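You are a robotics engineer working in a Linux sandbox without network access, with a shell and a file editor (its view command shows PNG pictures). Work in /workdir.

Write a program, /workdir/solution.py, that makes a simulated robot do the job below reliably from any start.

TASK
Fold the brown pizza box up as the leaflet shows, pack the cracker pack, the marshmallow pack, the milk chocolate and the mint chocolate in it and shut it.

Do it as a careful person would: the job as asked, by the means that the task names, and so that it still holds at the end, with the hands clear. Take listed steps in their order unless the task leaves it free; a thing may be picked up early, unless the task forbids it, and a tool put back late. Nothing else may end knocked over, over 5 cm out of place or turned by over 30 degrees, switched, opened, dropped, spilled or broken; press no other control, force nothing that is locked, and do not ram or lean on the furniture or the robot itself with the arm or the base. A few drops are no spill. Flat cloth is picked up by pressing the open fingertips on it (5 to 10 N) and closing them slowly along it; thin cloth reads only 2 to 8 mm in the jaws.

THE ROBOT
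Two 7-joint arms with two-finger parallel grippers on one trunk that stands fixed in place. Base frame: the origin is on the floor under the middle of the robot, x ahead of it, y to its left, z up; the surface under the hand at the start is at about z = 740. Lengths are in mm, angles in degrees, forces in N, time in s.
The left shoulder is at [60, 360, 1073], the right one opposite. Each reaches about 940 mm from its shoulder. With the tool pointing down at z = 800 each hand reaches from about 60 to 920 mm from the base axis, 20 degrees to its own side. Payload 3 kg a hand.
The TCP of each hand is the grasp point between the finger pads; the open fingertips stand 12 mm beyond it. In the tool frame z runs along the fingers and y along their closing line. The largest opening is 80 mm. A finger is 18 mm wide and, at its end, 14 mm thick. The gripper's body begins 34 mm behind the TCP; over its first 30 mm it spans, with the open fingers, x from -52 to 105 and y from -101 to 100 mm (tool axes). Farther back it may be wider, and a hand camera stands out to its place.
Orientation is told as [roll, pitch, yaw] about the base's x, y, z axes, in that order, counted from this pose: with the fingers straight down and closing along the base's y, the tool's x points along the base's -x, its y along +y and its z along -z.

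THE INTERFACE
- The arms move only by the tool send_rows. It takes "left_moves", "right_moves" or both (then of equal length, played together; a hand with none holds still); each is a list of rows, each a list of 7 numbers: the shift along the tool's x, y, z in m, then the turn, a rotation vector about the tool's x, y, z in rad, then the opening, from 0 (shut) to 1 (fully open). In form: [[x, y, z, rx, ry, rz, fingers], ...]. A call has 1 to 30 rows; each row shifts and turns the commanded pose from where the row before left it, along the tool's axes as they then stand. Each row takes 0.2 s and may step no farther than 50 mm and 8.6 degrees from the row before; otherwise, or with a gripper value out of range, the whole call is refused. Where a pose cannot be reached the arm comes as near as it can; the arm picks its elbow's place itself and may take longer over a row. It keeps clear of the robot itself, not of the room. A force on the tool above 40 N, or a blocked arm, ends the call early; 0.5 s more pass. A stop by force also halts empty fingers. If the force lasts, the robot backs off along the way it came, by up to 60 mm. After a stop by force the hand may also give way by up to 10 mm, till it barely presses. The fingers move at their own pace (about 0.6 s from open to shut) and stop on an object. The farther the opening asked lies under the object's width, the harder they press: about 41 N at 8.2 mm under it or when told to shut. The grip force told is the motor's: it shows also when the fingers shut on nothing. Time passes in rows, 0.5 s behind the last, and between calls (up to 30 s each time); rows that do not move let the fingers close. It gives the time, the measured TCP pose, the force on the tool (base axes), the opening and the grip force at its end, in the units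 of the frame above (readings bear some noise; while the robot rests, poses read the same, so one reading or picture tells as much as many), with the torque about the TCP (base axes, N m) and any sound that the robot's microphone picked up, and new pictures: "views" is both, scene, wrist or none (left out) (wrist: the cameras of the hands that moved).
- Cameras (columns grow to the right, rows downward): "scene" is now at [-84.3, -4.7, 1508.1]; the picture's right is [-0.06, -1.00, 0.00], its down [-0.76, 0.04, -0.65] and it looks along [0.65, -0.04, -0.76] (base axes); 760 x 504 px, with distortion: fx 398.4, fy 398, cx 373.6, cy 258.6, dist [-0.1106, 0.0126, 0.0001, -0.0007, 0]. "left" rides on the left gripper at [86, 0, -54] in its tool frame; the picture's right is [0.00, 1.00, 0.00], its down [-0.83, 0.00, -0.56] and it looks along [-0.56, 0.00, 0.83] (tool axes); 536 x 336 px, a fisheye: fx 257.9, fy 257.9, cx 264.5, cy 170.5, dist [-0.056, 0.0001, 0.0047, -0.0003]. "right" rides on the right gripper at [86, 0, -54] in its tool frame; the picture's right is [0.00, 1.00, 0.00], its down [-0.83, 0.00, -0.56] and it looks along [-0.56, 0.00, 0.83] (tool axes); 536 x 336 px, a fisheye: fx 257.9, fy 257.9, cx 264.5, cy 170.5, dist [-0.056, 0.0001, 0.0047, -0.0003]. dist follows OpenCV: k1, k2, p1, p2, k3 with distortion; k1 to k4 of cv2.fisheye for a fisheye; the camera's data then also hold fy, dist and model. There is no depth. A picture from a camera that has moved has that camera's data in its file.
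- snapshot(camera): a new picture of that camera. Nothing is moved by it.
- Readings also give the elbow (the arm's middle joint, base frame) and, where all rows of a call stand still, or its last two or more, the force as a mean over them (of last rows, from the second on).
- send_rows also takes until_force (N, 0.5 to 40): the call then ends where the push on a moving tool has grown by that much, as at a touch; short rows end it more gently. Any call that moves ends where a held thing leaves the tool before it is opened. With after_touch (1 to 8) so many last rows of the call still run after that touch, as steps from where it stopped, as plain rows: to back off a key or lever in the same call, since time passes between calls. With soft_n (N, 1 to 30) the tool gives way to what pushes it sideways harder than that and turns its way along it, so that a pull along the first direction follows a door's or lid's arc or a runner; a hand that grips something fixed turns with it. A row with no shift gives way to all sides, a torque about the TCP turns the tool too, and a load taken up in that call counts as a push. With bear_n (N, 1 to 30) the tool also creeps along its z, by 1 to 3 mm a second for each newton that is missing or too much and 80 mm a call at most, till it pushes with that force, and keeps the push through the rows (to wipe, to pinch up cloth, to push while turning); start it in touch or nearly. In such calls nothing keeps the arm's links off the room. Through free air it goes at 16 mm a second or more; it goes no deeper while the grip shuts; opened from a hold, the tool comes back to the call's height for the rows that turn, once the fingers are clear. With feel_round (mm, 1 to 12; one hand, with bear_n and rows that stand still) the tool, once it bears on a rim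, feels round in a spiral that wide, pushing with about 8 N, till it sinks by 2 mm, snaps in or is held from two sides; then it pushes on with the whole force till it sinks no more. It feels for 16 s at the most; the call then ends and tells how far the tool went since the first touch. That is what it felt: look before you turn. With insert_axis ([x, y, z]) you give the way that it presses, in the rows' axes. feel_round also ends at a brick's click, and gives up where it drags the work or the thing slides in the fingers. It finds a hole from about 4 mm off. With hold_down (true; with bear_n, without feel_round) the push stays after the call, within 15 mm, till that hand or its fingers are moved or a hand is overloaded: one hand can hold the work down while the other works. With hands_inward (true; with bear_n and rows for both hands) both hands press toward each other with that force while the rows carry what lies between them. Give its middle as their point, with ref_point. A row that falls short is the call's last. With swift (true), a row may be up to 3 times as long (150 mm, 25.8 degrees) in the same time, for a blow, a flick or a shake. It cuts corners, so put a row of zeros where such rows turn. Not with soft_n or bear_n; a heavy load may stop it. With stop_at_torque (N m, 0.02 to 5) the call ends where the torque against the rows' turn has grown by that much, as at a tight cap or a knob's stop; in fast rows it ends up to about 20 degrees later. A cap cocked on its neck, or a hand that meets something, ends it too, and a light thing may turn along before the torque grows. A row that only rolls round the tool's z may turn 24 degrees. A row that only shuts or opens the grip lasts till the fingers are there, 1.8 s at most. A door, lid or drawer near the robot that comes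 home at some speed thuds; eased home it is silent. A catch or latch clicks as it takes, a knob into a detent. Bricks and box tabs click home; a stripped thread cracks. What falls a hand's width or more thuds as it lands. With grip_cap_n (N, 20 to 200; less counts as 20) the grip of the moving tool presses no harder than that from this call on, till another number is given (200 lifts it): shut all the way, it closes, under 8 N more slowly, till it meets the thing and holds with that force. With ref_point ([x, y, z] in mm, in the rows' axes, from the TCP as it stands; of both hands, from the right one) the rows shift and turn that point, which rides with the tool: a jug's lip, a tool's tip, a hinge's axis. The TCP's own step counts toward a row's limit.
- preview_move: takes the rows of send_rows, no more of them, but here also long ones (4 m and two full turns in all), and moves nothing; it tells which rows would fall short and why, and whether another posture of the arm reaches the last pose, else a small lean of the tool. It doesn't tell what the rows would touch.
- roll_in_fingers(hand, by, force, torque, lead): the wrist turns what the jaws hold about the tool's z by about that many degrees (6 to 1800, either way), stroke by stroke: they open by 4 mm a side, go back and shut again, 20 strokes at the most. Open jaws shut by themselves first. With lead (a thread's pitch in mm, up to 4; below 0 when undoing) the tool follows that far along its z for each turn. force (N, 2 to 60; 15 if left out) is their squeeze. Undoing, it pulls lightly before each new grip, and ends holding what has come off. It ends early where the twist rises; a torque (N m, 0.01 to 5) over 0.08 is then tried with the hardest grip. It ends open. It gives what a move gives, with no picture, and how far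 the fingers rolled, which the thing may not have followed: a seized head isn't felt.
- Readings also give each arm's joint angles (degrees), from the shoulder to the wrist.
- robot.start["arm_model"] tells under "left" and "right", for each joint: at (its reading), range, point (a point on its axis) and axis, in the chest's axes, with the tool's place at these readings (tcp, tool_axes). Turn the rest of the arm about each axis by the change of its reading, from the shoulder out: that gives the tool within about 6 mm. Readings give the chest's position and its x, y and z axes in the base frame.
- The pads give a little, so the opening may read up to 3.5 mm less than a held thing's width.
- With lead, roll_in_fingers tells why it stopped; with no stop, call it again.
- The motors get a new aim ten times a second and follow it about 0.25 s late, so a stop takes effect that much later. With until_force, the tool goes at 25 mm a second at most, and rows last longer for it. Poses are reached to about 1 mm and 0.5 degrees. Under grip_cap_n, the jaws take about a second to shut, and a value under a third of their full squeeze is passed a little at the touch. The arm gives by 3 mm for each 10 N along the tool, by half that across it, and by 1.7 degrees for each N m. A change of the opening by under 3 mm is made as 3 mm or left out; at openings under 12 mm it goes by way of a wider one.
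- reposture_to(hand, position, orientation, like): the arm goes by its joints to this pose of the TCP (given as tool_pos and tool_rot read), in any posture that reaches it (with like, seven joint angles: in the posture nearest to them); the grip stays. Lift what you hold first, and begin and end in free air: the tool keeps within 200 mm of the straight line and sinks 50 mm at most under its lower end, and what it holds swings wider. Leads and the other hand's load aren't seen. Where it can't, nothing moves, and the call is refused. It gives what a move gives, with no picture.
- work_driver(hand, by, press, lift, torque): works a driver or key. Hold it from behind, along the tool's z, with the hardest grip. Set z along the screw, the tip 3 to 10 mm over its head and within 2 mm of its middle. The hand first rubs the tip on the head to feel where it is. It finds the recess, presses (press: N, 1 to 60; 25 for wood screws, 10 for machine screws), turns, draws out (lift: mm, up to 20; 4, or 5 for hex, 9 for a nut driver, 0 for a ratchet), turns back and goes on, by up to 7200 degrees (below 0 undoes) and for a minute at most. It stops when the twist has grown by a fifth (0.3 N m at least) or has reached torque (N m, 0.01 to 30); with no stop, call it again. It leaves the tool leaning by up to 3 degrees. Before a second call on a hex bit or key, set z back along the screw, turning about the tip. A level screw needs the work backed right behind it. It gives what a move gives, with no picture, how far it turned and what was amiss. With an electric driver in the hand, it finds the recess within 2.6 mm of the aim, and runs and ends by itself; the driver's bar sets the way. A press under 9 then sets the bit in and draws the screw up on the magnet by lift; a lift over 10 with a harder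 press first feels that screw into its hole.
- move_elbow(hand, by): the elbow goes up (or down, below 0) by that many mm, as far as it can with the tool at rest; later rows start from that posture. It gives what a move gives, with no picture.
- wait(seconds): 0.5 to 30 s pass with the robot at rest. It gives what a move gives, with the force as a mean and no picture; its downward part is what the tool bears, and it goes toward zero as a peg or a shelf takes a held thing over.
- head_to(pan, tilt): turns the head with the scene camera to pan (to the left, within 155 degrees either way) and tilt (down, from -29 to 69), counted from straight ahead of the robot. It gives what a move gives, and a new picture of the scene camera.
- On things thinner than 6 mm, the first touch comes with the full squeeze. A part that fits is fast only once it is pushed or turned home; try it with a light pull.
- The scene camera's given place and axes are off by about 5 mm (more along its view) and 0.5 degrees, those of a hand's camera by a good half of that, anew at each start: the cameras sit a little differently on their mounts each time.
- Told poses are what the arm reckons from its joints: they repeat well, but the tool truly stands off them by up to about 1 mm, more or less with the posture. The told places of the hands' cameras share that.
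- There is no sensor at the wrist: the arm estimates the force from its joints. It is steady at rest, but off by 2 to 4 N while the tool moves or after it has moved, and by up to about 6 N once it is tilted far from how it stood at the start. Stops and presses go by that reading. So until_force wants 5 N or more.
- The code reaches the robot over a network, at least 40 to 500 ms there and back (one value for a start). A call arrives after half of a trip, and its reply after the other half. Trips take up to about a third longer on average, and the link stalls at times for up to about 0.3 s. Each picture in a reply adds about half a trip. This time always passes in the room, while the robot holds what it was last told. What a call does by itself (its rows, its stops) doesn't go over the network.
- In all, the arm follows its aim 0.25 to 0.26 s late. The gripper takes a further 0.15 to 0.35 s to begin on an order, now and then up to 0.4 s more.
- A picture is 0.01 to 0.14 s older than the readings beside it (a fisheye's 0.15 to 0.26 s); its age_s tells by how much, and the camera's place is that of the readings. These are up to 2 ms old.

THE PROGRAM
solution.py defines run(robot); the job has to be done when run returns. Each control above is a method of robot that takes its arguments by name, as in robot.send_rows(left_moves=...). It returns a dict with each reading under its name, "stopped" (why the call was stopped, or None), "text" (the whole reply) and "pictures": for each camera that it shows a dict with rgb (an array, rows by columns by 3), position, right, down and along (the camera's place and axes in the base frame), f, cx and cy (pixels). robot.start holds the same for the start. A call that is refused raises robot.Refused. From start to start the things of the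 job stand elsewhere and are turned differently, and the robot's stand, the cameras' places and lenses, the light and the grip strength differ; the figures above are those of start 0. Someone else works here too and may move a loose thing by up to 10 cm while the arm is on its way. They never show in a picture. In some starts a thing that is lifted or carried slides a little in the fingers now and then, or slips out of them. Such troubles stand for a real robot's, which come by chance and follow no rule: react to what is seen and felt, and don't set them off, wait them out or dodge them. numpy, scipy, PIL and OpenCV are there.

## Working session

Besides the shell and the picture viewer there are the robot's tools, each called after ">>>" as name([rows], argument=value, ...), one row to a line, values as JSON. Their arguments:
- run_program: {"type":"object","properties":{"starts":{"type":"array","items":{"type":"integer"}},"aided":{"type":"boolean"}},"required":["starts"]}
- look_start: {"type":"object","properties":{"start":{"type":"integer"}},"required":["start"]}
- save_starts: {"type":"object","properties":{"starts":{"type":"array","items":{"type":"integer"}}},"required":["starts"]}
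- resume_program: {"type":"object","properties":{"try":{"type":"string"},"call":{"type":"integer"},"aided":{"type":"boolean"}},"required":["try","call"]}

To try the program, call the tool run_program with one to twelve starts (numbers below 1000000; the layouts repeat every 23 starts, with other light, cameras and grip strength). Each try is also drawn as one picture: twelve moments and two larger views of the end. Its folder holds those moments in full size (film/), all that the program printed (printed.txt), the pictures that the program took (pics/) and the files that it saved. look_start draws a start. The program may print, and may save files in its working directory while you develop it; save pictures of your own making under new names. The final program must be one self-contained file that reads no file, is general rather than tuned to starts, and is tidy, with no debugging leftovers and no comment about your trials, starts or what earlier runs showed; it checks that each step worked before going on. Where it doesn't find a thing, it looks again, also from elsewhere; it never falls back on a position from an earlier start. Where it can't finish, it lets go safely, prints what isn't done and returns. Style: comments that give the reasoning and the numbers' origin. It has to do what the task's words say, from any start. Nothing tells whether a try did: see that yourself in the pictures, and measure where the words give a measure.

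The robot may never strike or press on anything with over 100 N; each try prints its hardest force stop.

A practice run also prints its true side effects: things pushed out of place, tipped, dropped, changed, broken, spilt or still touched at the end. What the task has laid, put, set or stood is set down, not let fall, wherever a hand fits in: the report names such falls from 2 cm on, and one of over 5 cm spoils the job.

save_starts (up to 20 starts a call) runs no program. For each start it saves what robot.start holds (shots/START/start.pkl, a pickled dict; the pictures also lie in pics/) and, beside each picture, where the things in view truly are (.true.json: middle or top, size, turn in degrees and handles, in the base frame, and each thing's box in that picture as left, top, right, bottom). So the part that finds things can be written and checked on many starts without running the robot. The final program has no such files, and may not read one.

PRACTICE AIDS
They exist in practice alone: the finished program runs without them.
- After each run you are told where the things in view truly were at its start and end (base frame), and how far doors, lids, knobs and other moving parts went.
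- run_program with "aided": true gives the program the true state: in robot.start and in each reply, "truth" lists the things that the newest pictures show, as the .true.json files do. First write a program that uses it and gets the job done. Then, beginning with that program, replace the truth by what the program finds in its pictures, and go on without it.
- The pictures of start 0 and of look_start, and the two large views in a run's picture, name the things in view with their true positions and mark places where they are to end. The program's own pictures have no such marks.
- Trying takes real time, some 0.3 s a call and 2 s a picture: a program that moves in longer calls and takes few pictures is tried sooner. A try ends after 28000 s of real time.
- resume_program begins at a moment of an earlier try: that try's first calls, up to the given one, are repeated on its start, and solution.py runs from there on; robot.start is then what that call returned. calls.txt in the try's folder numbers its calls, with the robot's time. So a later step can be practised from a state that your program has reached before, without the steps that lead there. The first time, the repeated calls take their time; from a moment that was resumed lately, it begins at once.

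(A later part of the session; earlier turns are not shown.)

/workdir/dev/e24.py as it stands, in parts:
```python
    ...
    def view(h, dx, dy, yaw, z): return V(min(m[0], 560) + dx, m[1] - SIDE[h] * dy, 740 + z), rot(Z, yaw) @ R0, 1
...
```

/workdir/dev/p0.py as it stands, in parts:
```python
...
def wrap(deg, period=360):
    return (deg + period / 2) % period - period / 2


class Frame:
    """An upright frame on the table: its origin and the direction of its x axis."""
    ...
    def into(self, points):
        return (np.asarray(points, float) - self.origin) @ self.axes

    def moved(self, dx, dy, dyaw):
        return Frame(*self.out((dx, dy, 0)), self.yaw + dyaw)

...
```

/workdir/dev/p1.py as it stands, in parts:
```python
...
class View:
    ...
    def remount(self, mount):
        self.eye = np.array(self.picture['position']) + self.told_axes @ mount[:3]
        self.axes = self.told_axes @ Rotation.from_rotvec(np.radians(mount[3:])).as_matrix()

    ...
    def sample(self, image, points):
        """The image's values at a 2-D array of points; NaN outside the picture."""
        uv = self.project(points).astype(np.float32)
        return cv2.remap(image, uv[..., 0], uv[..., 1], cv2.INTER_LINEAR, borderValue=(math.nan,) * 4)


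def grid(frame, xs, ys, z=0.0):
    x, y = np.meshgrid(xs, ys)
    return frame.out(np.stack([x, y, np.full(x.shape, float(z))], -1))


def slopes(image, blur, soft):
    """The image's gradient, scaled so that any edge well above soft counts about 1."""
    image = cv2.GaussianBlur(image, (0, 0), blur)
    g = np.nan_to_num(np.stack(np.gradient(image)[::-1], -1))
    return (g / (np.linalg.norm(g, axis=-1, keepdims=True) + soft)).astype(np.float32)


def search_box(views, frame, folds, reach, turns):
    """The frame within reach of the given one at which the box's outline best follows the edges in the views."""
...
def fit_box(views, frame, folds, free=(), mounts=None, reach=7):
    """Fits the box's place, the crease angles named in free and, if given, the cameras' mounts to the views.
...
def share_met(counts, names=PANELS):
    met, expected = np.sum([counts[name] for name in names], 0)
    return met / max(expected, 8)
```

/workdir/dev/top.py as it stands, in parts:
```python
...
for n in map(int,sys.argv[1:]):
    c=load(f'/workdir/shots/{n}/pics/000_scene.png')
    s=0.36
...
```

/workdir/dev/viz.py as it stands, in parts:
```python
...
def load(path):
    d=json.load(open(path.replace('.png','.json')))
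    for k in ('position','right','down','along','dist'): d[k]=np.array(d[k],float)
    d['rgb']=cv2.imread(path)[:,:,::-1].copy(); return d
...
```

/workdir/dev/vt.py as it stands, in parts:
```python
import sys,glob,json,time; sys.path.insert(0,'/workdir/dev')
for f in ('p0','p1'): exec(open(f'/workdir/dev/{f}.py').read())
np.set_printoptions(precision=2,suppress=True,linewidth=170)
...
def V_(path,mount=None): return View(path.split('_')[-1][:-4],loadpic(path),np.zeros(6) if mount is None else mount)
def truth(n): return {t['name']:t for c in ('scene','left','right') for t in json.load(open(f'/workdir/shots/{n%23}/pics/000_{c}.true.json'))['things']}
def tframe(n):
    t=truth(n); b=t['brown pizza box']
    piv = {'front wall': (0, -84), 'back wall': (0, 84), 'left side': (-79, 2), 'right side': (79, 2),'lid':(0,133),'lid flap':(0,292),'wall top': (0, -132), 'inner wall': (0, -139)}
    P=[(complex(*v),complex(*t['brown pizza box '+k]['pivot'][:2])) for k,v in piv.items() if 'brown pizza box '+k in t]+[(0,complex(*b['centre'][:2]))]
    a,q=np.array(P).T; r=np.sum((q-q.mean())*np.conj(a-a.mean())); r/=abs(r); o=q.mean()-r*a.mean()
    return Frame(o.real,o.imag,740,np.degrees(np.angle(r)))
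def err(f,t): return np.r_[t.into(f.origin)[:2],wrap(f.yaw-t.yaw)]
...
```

View /tmp/b.png

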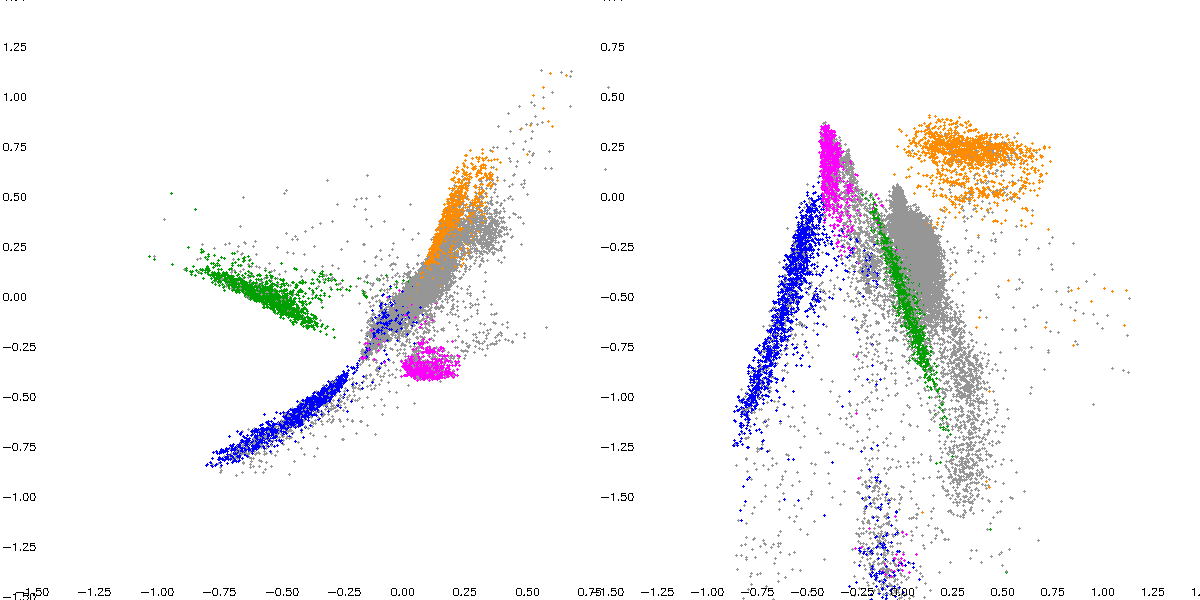

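```bash
cd /workdir; cat > dev/p1b.py <<'E'

def card_colour(view, frame):
    """The card's log colour in this camera, which takes out its colour cast."""
    logs = view.sample(view.logs, grid(frame, np.arange(-70, 71, 5), np.arange(-120, 280, 5), 2 * HALF))
    return np.nanmedian(logs.reshape(-1, 3), axis=0)


# Length, width and height, measured on the pictures.
PACKS = {'cracker pack': (105, 55, 22), 'marshmallow pack': (75, 52, 24),
         'milk chocolate': (70, 30, 16), 'mint chocolate': (70, 30, 16)}


def pack_mask(name, logs):
    """Where log colours, taken against the card's, are the pack's.  Each bound lies halfway between the
    pack's colour and the nearest of wood, card, paper and glare."""
    r, g, b = np.moveaxis(logs, 2, 0)
    red, yellow = r - g, g - b
    if name == 'cracker pack':
        return (red < -0.28) & (yellow < -0.42)
    if name == 'marshmallow pack':
        return (red - yellow > 0.3) & (red > -0.04) & (yellow < -0.12) & (r > np.nanmedian(r) - 0.7)
    if name == 'mint chocolate':
        return (red < -0.25) & (yellow - red > 0.2)
    # Wood in deep shade has the orange pack's hue, but is dark.
    return (yellow + 0.55 * (r - np.nanmedian(r)) > 0.42) & (red > 0.08) & (yellow > 0.1)


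def find_pack(view, card, name, around, reach, cell=1.0):
    """The frame (x along its length) of the pack that lies on the level of around, within reach; else None."""
    length, width, height = PACKS[name]
    span = np.arange(-reach, reach + cell, cell)
    points = grid(around, span, span, height)
    logs = view.sample(view.logs, points) - card
    if not np.isfinite(logs).any():
        return None
    mask = cv2.morphologyEx(pack_mask(name, logs).astype(np.uint8), cv2.MORPH_OPEN, np.ones((2, 2), np.uint8))
    size = int(9 / cell) | 1                    # bridges the lettering
    mask = cv2.morphologyEx(mask, cv2.MORPH_CLOSE, cv2.getStructuringElement(cv2.MORPH_ELLIPSE, (size, size)))
    best = 1, None
    for contour in cv2.findContours(mask, cv2.RETR_EXTERNAL, cv2.CHAIN_APPROX_NONE)[0]:
        if cv2.contourArea(cv2.convexHull(contour)) * cell ** 2 < 0.6 * length * width:
            continue
        rim = points[contour[:, 0, 1], contour[:, 0, 0]] - around.axes @ vec(cell / 2, cell / 2, 0)
        _, _, angle = cv2.minAreaRect(rim[:, :2].astype(np.float32))
        for yaw in (angle, angle + 90):
            frame = Frame(*rim.mean(0)[:2], around.origin[2], yaw)
            local, eye = frame.into(rim)[:, :2], frame.into(view.eye)
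            low, high, size = local.min(0), local.max(0), vec(length, width)
            # The sides that face the camera may show in the mask; the far edges are the top's own.
            near = np.where(eye[:2] < low, low, np.where(eye[:2] > high, high, eye[:2])) - eye[:2]
            sides = abs(near) * height / eye[2]
            extra = high - low + cell - size
            misfit = np.max(np.maximum(-extra, extra - sides) / (4 + 2 * cell + 0.05 * size))
            middle = (low + high) / 2 + np.sign(near) * extra.clip(0, sides) / 2
            if misfit < best[0]:
                best = misfit, frame.moved(*middle, 0)
    return best[1]


def find_table(views, frame):
    """The corner of the table next to the flat blank, as a frame in which the top is x > 0, y > 0.  Lines on
    the floor or under the top do not fall on the same place in several views; the top's edges do."""
    cell, half = 2, 200
    span = np.arange(-half, half + 1) * cell
    points = grid(frame, span, span)
    blank = np.zeros(points.shape[:2], np.uint8)
    for panel in PANELS.values():
        cv2.fillConvexPoly(blank, np.round(np.array(panel[4]) / cell + half).astype(np.int32), 1)
    clear = cv2.dilate(blank, np.ones((11, 11), np.uint8))[..., None] == 0
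    maps = [slopes(v.sample(v.light, points), 0.8, 0.05) * clear for v in views]
    inward = slice(half - 30, 0, -1)            # offsets from 60 mm, where the blank's floor still lies on the top
    lines = {}
    for angle in np.arange(0, 180, 0.5):
        warp = cv2.getRotationMatrix2D((half, half), angle, 1)
        across = [cv2.warpAffine(m @ np.float32([cos(angle), sin(angle)]), warp, blank.shape) for m in maps]
        # Taken in pieces of 100 mm, since the floor beside an edge is now lighter, now darker than the top.
        score = sum(np.sqrt(abs(a[50:350].reshape(6, 50, -1).mean(1))).sum(0) for a in across)
        for direction, profile in ((angle, score[inward]), (angle + 180, score[::-1][inward])):
            lines[direction] = profile.max() - np.median(profile), (30 + profile.argmax()) * cell
    angle = max(lines, key=lambda a: lines[a][0] * lines[(a + 90) % 360][0])
    return frame.moved(0, 0, angle).moved(-lines[angle][1], -lines[(angle + 90) % 360][1], 0)

E
sed -i "s/for f in ('p0','p1'):/for f in ('p0','p1','p1b'):/" dev/vt.py
cat > /tmp/t6.py <<'E'
exec(open('/workdir/dev/vt.py').read())
ims=[]
def show(v,tb,n):
    im=np.nan_to_num(np.exp(v.sample(v.logs,grid(Frame(150,400,740,-90),np.arange(0,900,3),np.arange(750,0,-3))))).astype(np.uint8)[:,:,::-1].copy()
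    P=Frame(150,400,740,-90).into(tb.out([(500,0,0),(0,0,0),(0,500,0)])); cv2.polylines(im,[np.round(np.c_[P[:,0]/3,(750-P[:,1])/3]*8).astype(np.int32)],False,(0,255,0),1,cv2.LINE_AA,3); cv2.putText(im,str(n),(3,14),0,0.5,(0,255,255)); ims.append(im)
for n in (0,13,6,4,11,17):
    fs=sorted(glob.glob(f'/workdir/runs/043_start{n}/pics/*.png')); T=tframe(n); t=truth(n)
    vs=[V_(f) for f in fs if 'scene' not in f and '000' not in f]; sc=V_([f for f in fs if 'scene' in f][0])
    M={h:np.zeros(6) for h in HANDS}
    g,_,c=fit_box(vs[2:6],T.moved(2,2,0.5),{},mounts=M,reach=12)
    f=search_box([sc],g,{},60,[0]); M['scene']=np.r_[(g.origin-f.origin)@sc.axes,0,0,0]; sc.remount(M['scene'])
    g,_,c=fit_box(vs[2:6]+[sc],g,{},mounts=M,reach=8); print(n,err(g,T),M['scene'],round(share_met(c),2))
    for v in vs: v.remount(M[v.name])
    t0=time.time(); tb=find_table(vs[2:6]+[sc],g); t1=time.time(); tb2=find_table([sc],g); print('  table',tb.origin,tb.yaw%360,round(t1-t0,1),err(tb2,tb)); show(sc,tb,n)
    for v in [sc,vs[0],vs[2],vs[4]]:
        card=card_colour(v,g); o=[]
        for k in PACKS:
            F=Frame(*t[k]['centre'][:2],740,t[k]['yaw']); p=find_pack(v,card,k,Frame(700,50,740,0),420,2)
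            o.append('-' if p is None else np.round(np.r_[F.into(p.origin)[:2],wrap(p.yaw-F.yaw,180)]).astype(int).tolist())
        print('  ',v.name,*o)
bad=0
for n in range(43):
    sc=V_(f'/workdir/shots/{n}/pics/000_scene.png'); T=tframe(n); t=truth(n); f=search_box([sc],T,{},60,[0]); M={'scene':np.r_[(T.origin-f.origin)@sc.axes,0,0,0]}; sc.remount(M['scene'])
    card=card_colour(sc,T)
    for k in PACKS:
        F=Frame(*t[k]['centre'][:2],740,t[k]['yaw']); p=find_pack(sc,card,k,Frame(700,50,740,0),420,2)
        e=None if p is None else np.r_[F.into(p.origin)[:2],wrap(p.yaw-F.yaw,180)]
        if e is None or abs(e).max()>12: print(n,k,e)
    if n<24: show(sc,find_table([sc],T),n)
cv2.imwrite('/tmp/b.png',np.vstack([np.hstack(ims[i:i+6]) for i in range(0,30,6)]))
E
python3 /tmp/t6.py
```

```text
0 [ 0.07  0.96 -0.25] [-0.47 -3.72  1.6   0.25 -0.24  0.42] 0.74
  table [251.71 -77.93 740.  ] 314.4061795897702 0.7 [578.  -6.  90.]
   scene [-1, -2, 0] [2, -4, 1] [6, 0, -1] [2, 0, 0]
   left - - - [2, 1, 0]
   left - [1, -4, -2] [7, 1, 1] [3, 1, 0]
   left - [3, 0, -1] - [1, 1, 0]
13 [0.12 0.08 0.31] [-2.88  2.8  -8.98 -0.   -0.16  0.02] 0.78
  table [252.3  -86.63 740.  ] 315.716079114992 0.6 [-5.65 -5.99 -0.5 ]
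   scene [-3, 0, 0] [1, 1, 1] [-2, 1, -1] [-1, 2, 0]
   left [-5, 0, 0] [-1, 2, 1] - -
   left [-8, -1, 0] [0, 4, 1] [-2, -2, 0] [-1, 1, 0]
   left - [0, 1, 1] - [-1, 0, 1]
6 [-0.41  0.31  0.58] [ 5.01  8.28  3.27  0.18 -0.02 -0.88] 0.79
  table [ 163.69 -377.9   740.  ] 0.07034278457501841 0.6 [65.49 -1.77  0.5 ]
   scene [-6, -1, 1] [0, 1, 1] [-1, 0, -1] [-1, 2, 0]
   left - - - [0, 3, 0]
   left [0, 8, 4] [2, -1, 0] [6, 0, -1] -
   left - [3, 1, 1] - -
4 [-1.08  0.4   0.02] [-1.66  0.21  0.72  0.23 -0.12 -0.07] 0.69
  table [299.51 -39.88 740.  ] 315.56086384501333 0.7 [0. 0. 0.]
   scene [1, 1, 0] [-1, 1, -2] [4, -4, 0] [2, 2, 0]
   left - - [3, -2, -7] [7, 2, 0]
   left - - [1, 3, 4] [3, 3, 1]
   left - - - -
11 [ 0.88 -0.96  0.28] [ 0.07  4.52 -0.01  0.01 -0.18  0.04] 0.75
  table [ 236.35 -239.39  740.  ] 315.12109203016246 0.6 [-4. 42.  0.]
   scene [-4, -1, 0] [2, 2, 1] [-4, -1, -2] [1, 0, 1]
   left - - [-1, 0, 0] [1, 1, 1]
   left - [1, 1, 0] [0, 1, -5] -
   left - - - -
17 [0.11 0.91 0.02] [-0.76  0.49 -6.1  -0.03  0.24  0.21] 0.79
  table [ 162.21 -329.24  740.  ] 359.6787491404525 0.6 [2. 4. 0.]
   scene [3, 0, -1] [2, 3, 1] [-7, 0, 0] [2, 1, -1]
   left [-1, 0, -4] - [-3, 0, 0] [1, 1, 0]
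   left - [-1, 2, 0] [-4, 1, -2] [1, 2, 1]
   left - [-1, 0, 0] [-1, -2, 1] [1, 1, 1]
21 cracker pack [13.44  3.35  0.42]
26 milk chocolate None
41 mint chocolate [16.    1.84  0.13]
```

View /tmp/b.png

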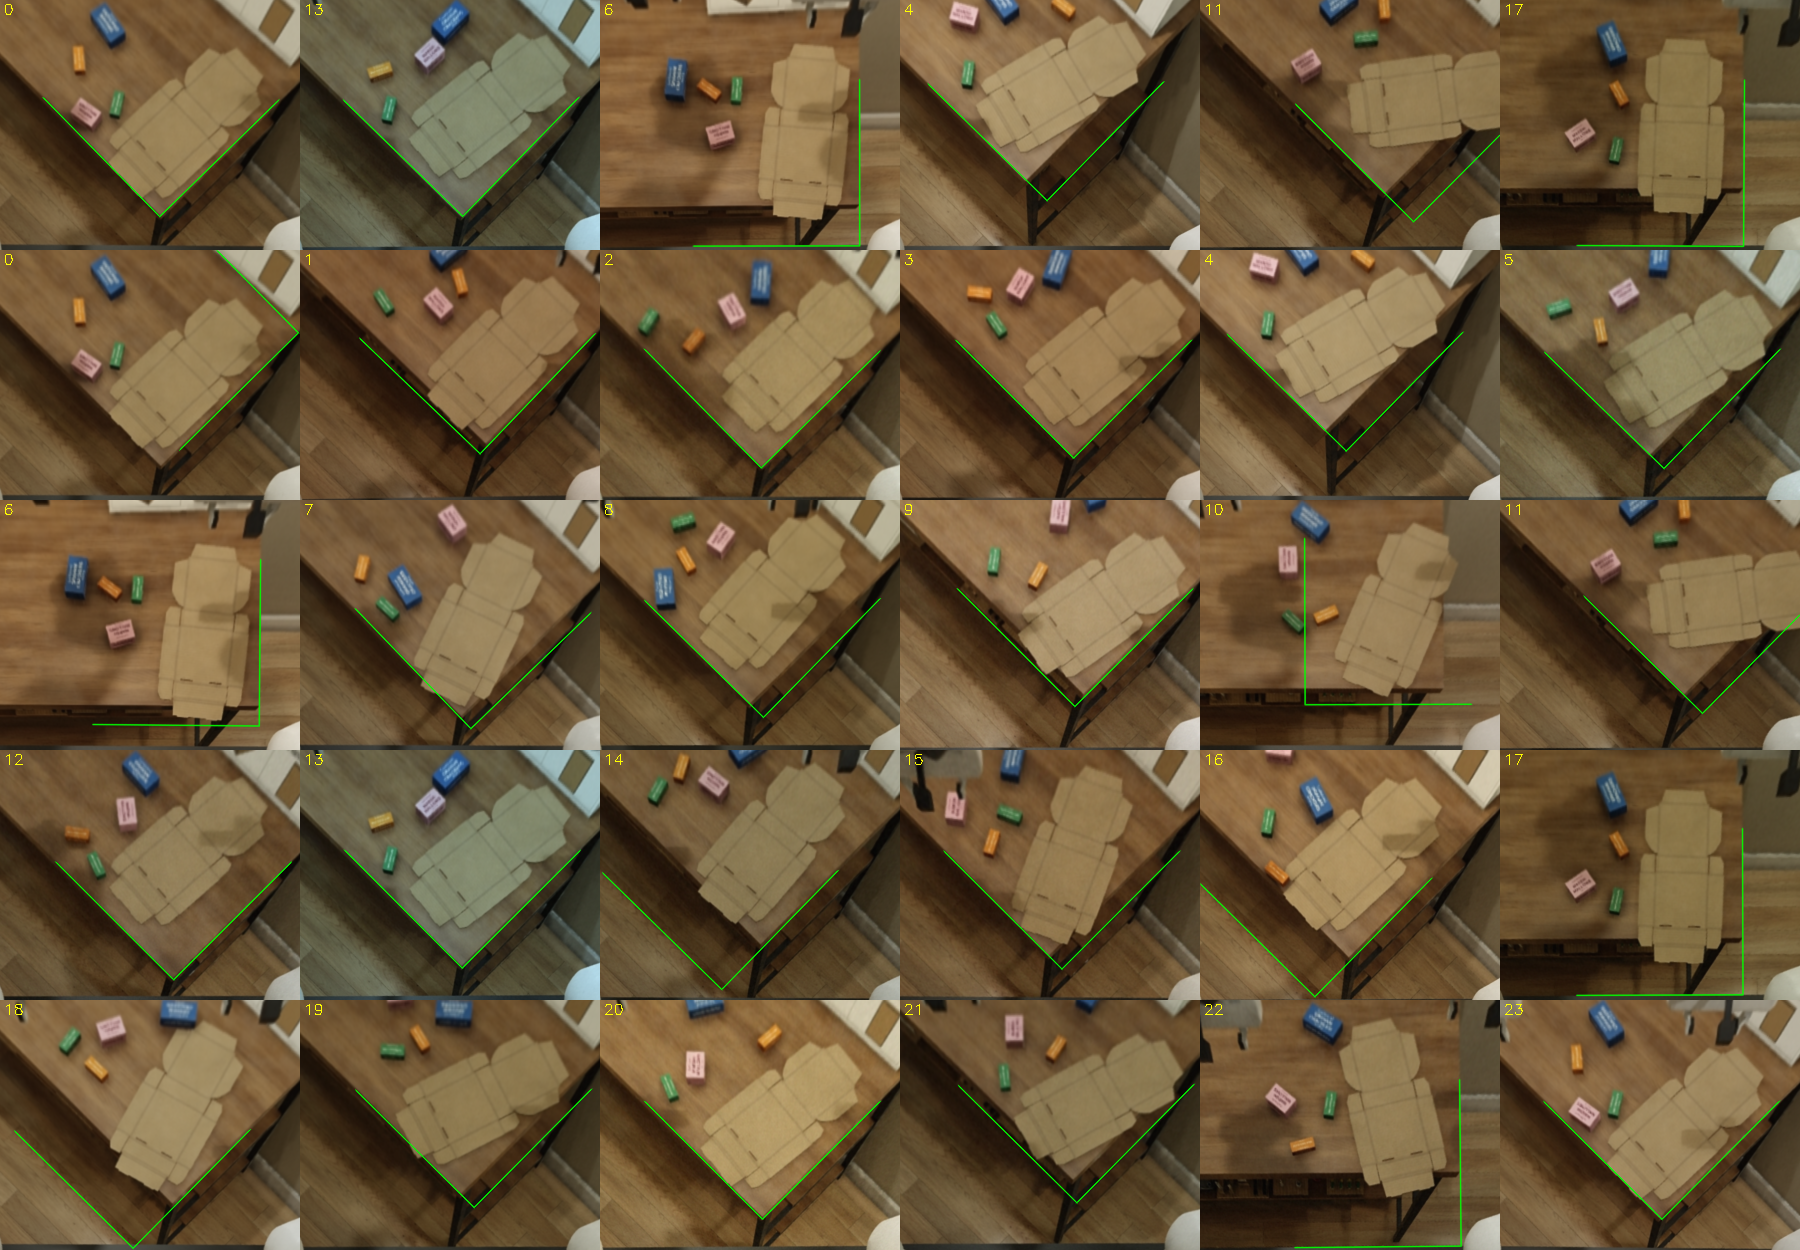

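```bash
cd /workdir; cat > /tmp/t7.py <<'E'
exec(open('/workdir/dev/vt.py').read())
import pickle
rows=[]; D={}
for n in (0,13,6,4,11,17):
    fs=sorted(glob.glob(f'/workdir/runs/043_start{n}/pics/*.png')); T=tframe(n); t=truth(n)
    vs=[V_(f) for f in fs if 'scene' not in f and '000' not in f]; sc=V_([f for f in fs if 'scene' in f][0])
    M={h:np.zeros(6) for h in HANDS}
    g,_,c=fit_box(vs[2:6],T.moved(2,2,0.5),{},mounts=M,reach=12)
    f=search_box([sc],g,{},60,[0]); M['scene']=np.r_[(g.origin-f.origin)@sc.axes,0,0,0]; sc.remount(M['scene'])
    g,_,c=fit_box(vs[2:6]+[sc],g,{},mounts=M,reach=8); D[n]=(M,g.origin,g.yaw)
    for v in vs: v.remount(M[v.name])
    F=Frame(*g.origin,-135 if n in (0,13,4,11) else -90)
    if n in (13,6,4): rows.append(np.hstack([np.nan_to_num(np.exp(v.sample(v.logs,grid(F,np.arange(-300,260,2),np.arange(300,-300,-2))))).clip(0,255).astype(np.uint8)[:,:,::-1] for v in vs[:6]+[sc]]))
pickle.dump(D,open('/workdir/dev/cal043.pkl','wb'))
cv2.imwrite('/tmp/b.png',np.vstack(rows))
E
python3 /tmp/t7.py && echo ok
```

```text
ok
```

View /tmp/b.png

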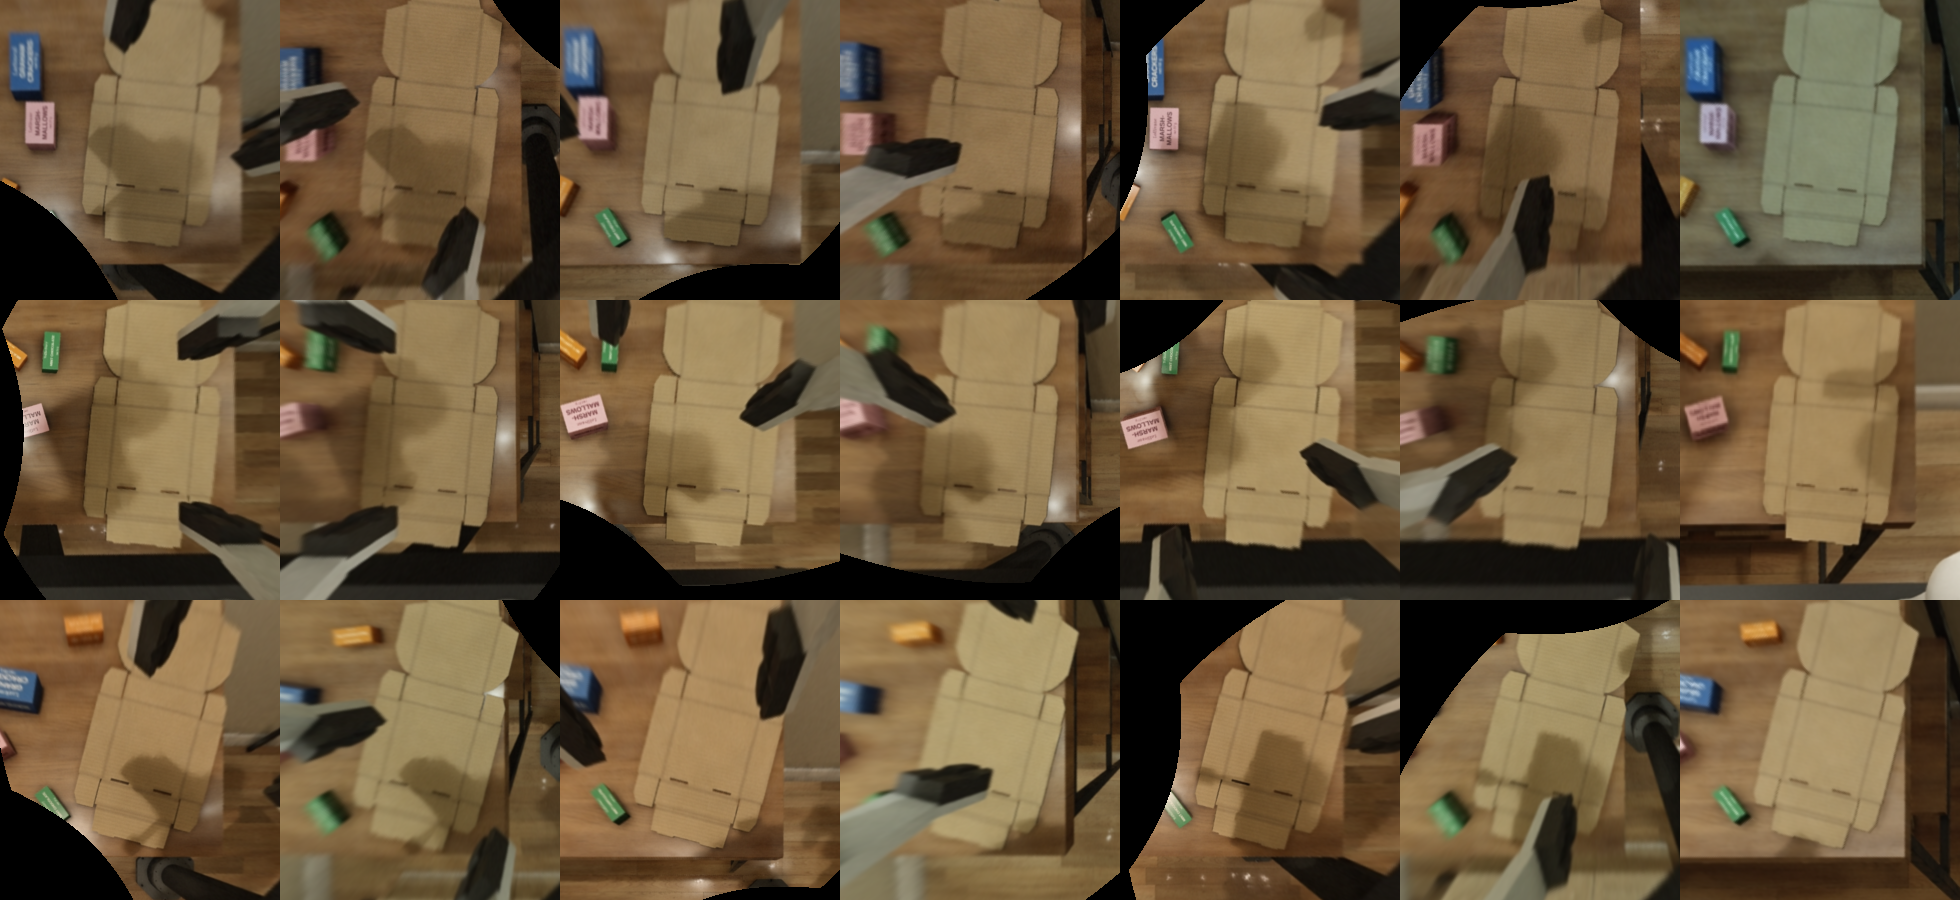

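```bash
cd /workdir; python3 - <<'E'
s=open('dev/p1b.py').read()
s=s[:s.index('def find_table')]+'''def find_table(views, frame):
    """The edges of the table round the flat blank, as (a point on it, the inward normal) each."""
    cell, half = 2, 200
    span = np.arange(-half, half + 1) * cell
    points = grid(frame, span, span)
    blank = np.zeros(points.shape[:2], np.uint8)
    for panel in PANELS.values():
        cv2.fillConvexPoly(blank, np.round(np.array(panel[4]) / cell + half).astype(np.int32), 1)
    maps = [view.sample(view.light, points) for view in views]
    for image in maps:
        image[cv2.dilate(blank, np.ones((7, 7), np.uint8)) > 0] = math.nan

    def lines(angle):
        """How clear a line there is across this direction, for each offset along it."""
        warp = cv2.getRotationMatrix2D((half, half), angle, 1)
        steps = [cv2.warpAffine(image, warp, blank.shape, borderValue=math.nan)[:-1] for image in maps]
        steps = np.array([np.pad(s[:, 4:] - s[:, :-4] - (s[:, 3:-1] - s[:, 1:-3]) * 0, ((0, 0), (2, 2))) for s in steps])
        # In pieces of 40 mm, since the floor beside an edge is now lighter, now darker than the top.
        pieces = abs(steps.reshape(len(maps), 20, 20, -1).mean(2)).clip(0, 0.4)
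        seen = np.isfinite(pieces).sum(0)
        pieces = np.ma.masked_where(seen == 0, np.nansum(pieces, 0) / seen.clip(1))
        return np.where(pieces.count(0) >= 5, np.ma.median(pieces, 0).filled(0), 0)

    # All long lines in sight, of the top, its frame and the floor's boards, run along the table's edges.
    angle = max(np.arange(0, 90, 1.0), key=lambda a: np.sum(lines(a) ** 2) + np.sum(lines(a + 90) ** 2))
    edges = []
    for direction in angle + np.arange(0, 360, 90):
        # The top itself is smooth, so its edge is the first clear line outward from the blank's floor.
        profile = lines(direction)[half + 40:half + 170]
        DBG.append(profile)
        clear = np.flatnonzero(profile > 0.1)
        if len(clear):
            offset = 40 + clear[0] + profile[clear[0]:clear[0] + 5].argmax()
            outward = frame.moved(0, 0, direction)
            edges.append((outward.out((offset * cell, 0, 0)), -outward.axes[:, 0]))
    return edges

'''
s=s.replace(" - (s[:, 3:-1] - s[:, 1:-3]) * 0","")
open('dev/p1b.py','w').write(s)
E
cat > /tmp/t6.py <<'E'
exec(open('/workdir/dev/vt.py').read())
import pickle; D=pickle.load(open('/workdir/dev/cal043.pkl','rb'))
ims=[]
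def show(v,tb,n):
    im=np.nan_to_num(np.exp(v.sample(v.logs,grid(Frame(150,400,740,-90),np.arange(0,900,3),np.arange(750,0,-3))))).astype(np.uint8)[:,:,::-1].copy()
    for p,nn in tb:
        d=np.cross(nn,Z); P=Frame(150,400,740,-90).into([p-400*d,p+400*d]); cv2.polylines(im,[np.round(np.c_[P[:,0]/3,(750-P[:,1])/3]*8).astype(np.int32)],False,(0,255,0),1,cv2.LINE_AA,3)
    cv2.putText(im,str(n),(3,14),0,0.5,(0,255,255)); ims.append(im)
def plot():
    im=np.zeros((250,300,3),np.uint8)
    for p,c in zip(DBG,((255,100,0),(0,255,0),(0,0,255),(0,255,255))): cv2.polylines(im,[np.c_[np.arange(len(p))*2.3,249-p*600].astype(np.int32)],False,c)
    im[189]=128; ims.append(im)
for n in (0,13,6,4,11,17):
    fs=sorted(glob.glob(f'/workdir/runs/043_start{n}/pics/*.png')); M,o,y=D[n]; g=Frame(*o,y)
    vs=[V_(f) for f in fs if '000' not in f]
    for v in vs: v.remount(M[v.name])
    sc=vs[-1]; DBG=[]; t0=time.time(); tb=find_table(vs[2:6]+[sc],g); print(n,round(time.time()-t0,1),[(p[:2].round(),round(np.degrees(np.arctan2(q[1],q[0])))) for p,q in tb]); show(sc,tb,n); plot()
    DBG=[]; tb=find_table([sc],g); plot()
cv2.imwrite('/tmp/b.png',np.vstack([np.hstack(ims[i:i+6]) for i in range(0,len(ims),6)]))
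E
python3 /tmp/t6.py
```

```text
0 0.6 [(array([ 379., -214.]), 45), (array([ 552., -173.]), 135), (array([357.,  19.]), -45)]
13 0.5 [(array([ 540., -308.]), 90), (array([ 715., -115.]), 180), (array([542., -22.]), -90), (array([ 271., -113.]), 0)]
6 0.5 [(array([ 433., -380.]), 91), (array([ 517., -207.]), -179), (array([429.,  12.]), -89), (array([ 285., -209.]), 1)]
4 0.6 [(array([ 510., -128.]), 46), (array([679., -84.]), 136), (array([555.,  38.]), -44)]
11 0.4 [(array([ 498., -333.]), 46), (array([ 697., -329.]), 136), (array([420., -58.]), -44)]
17 0.5 [(array([ 449., -327.]), 91), (array([ 531., -140.]), -179), (array([445.,  23.]), -89), (array([ 339., -142.]), 1)]
```

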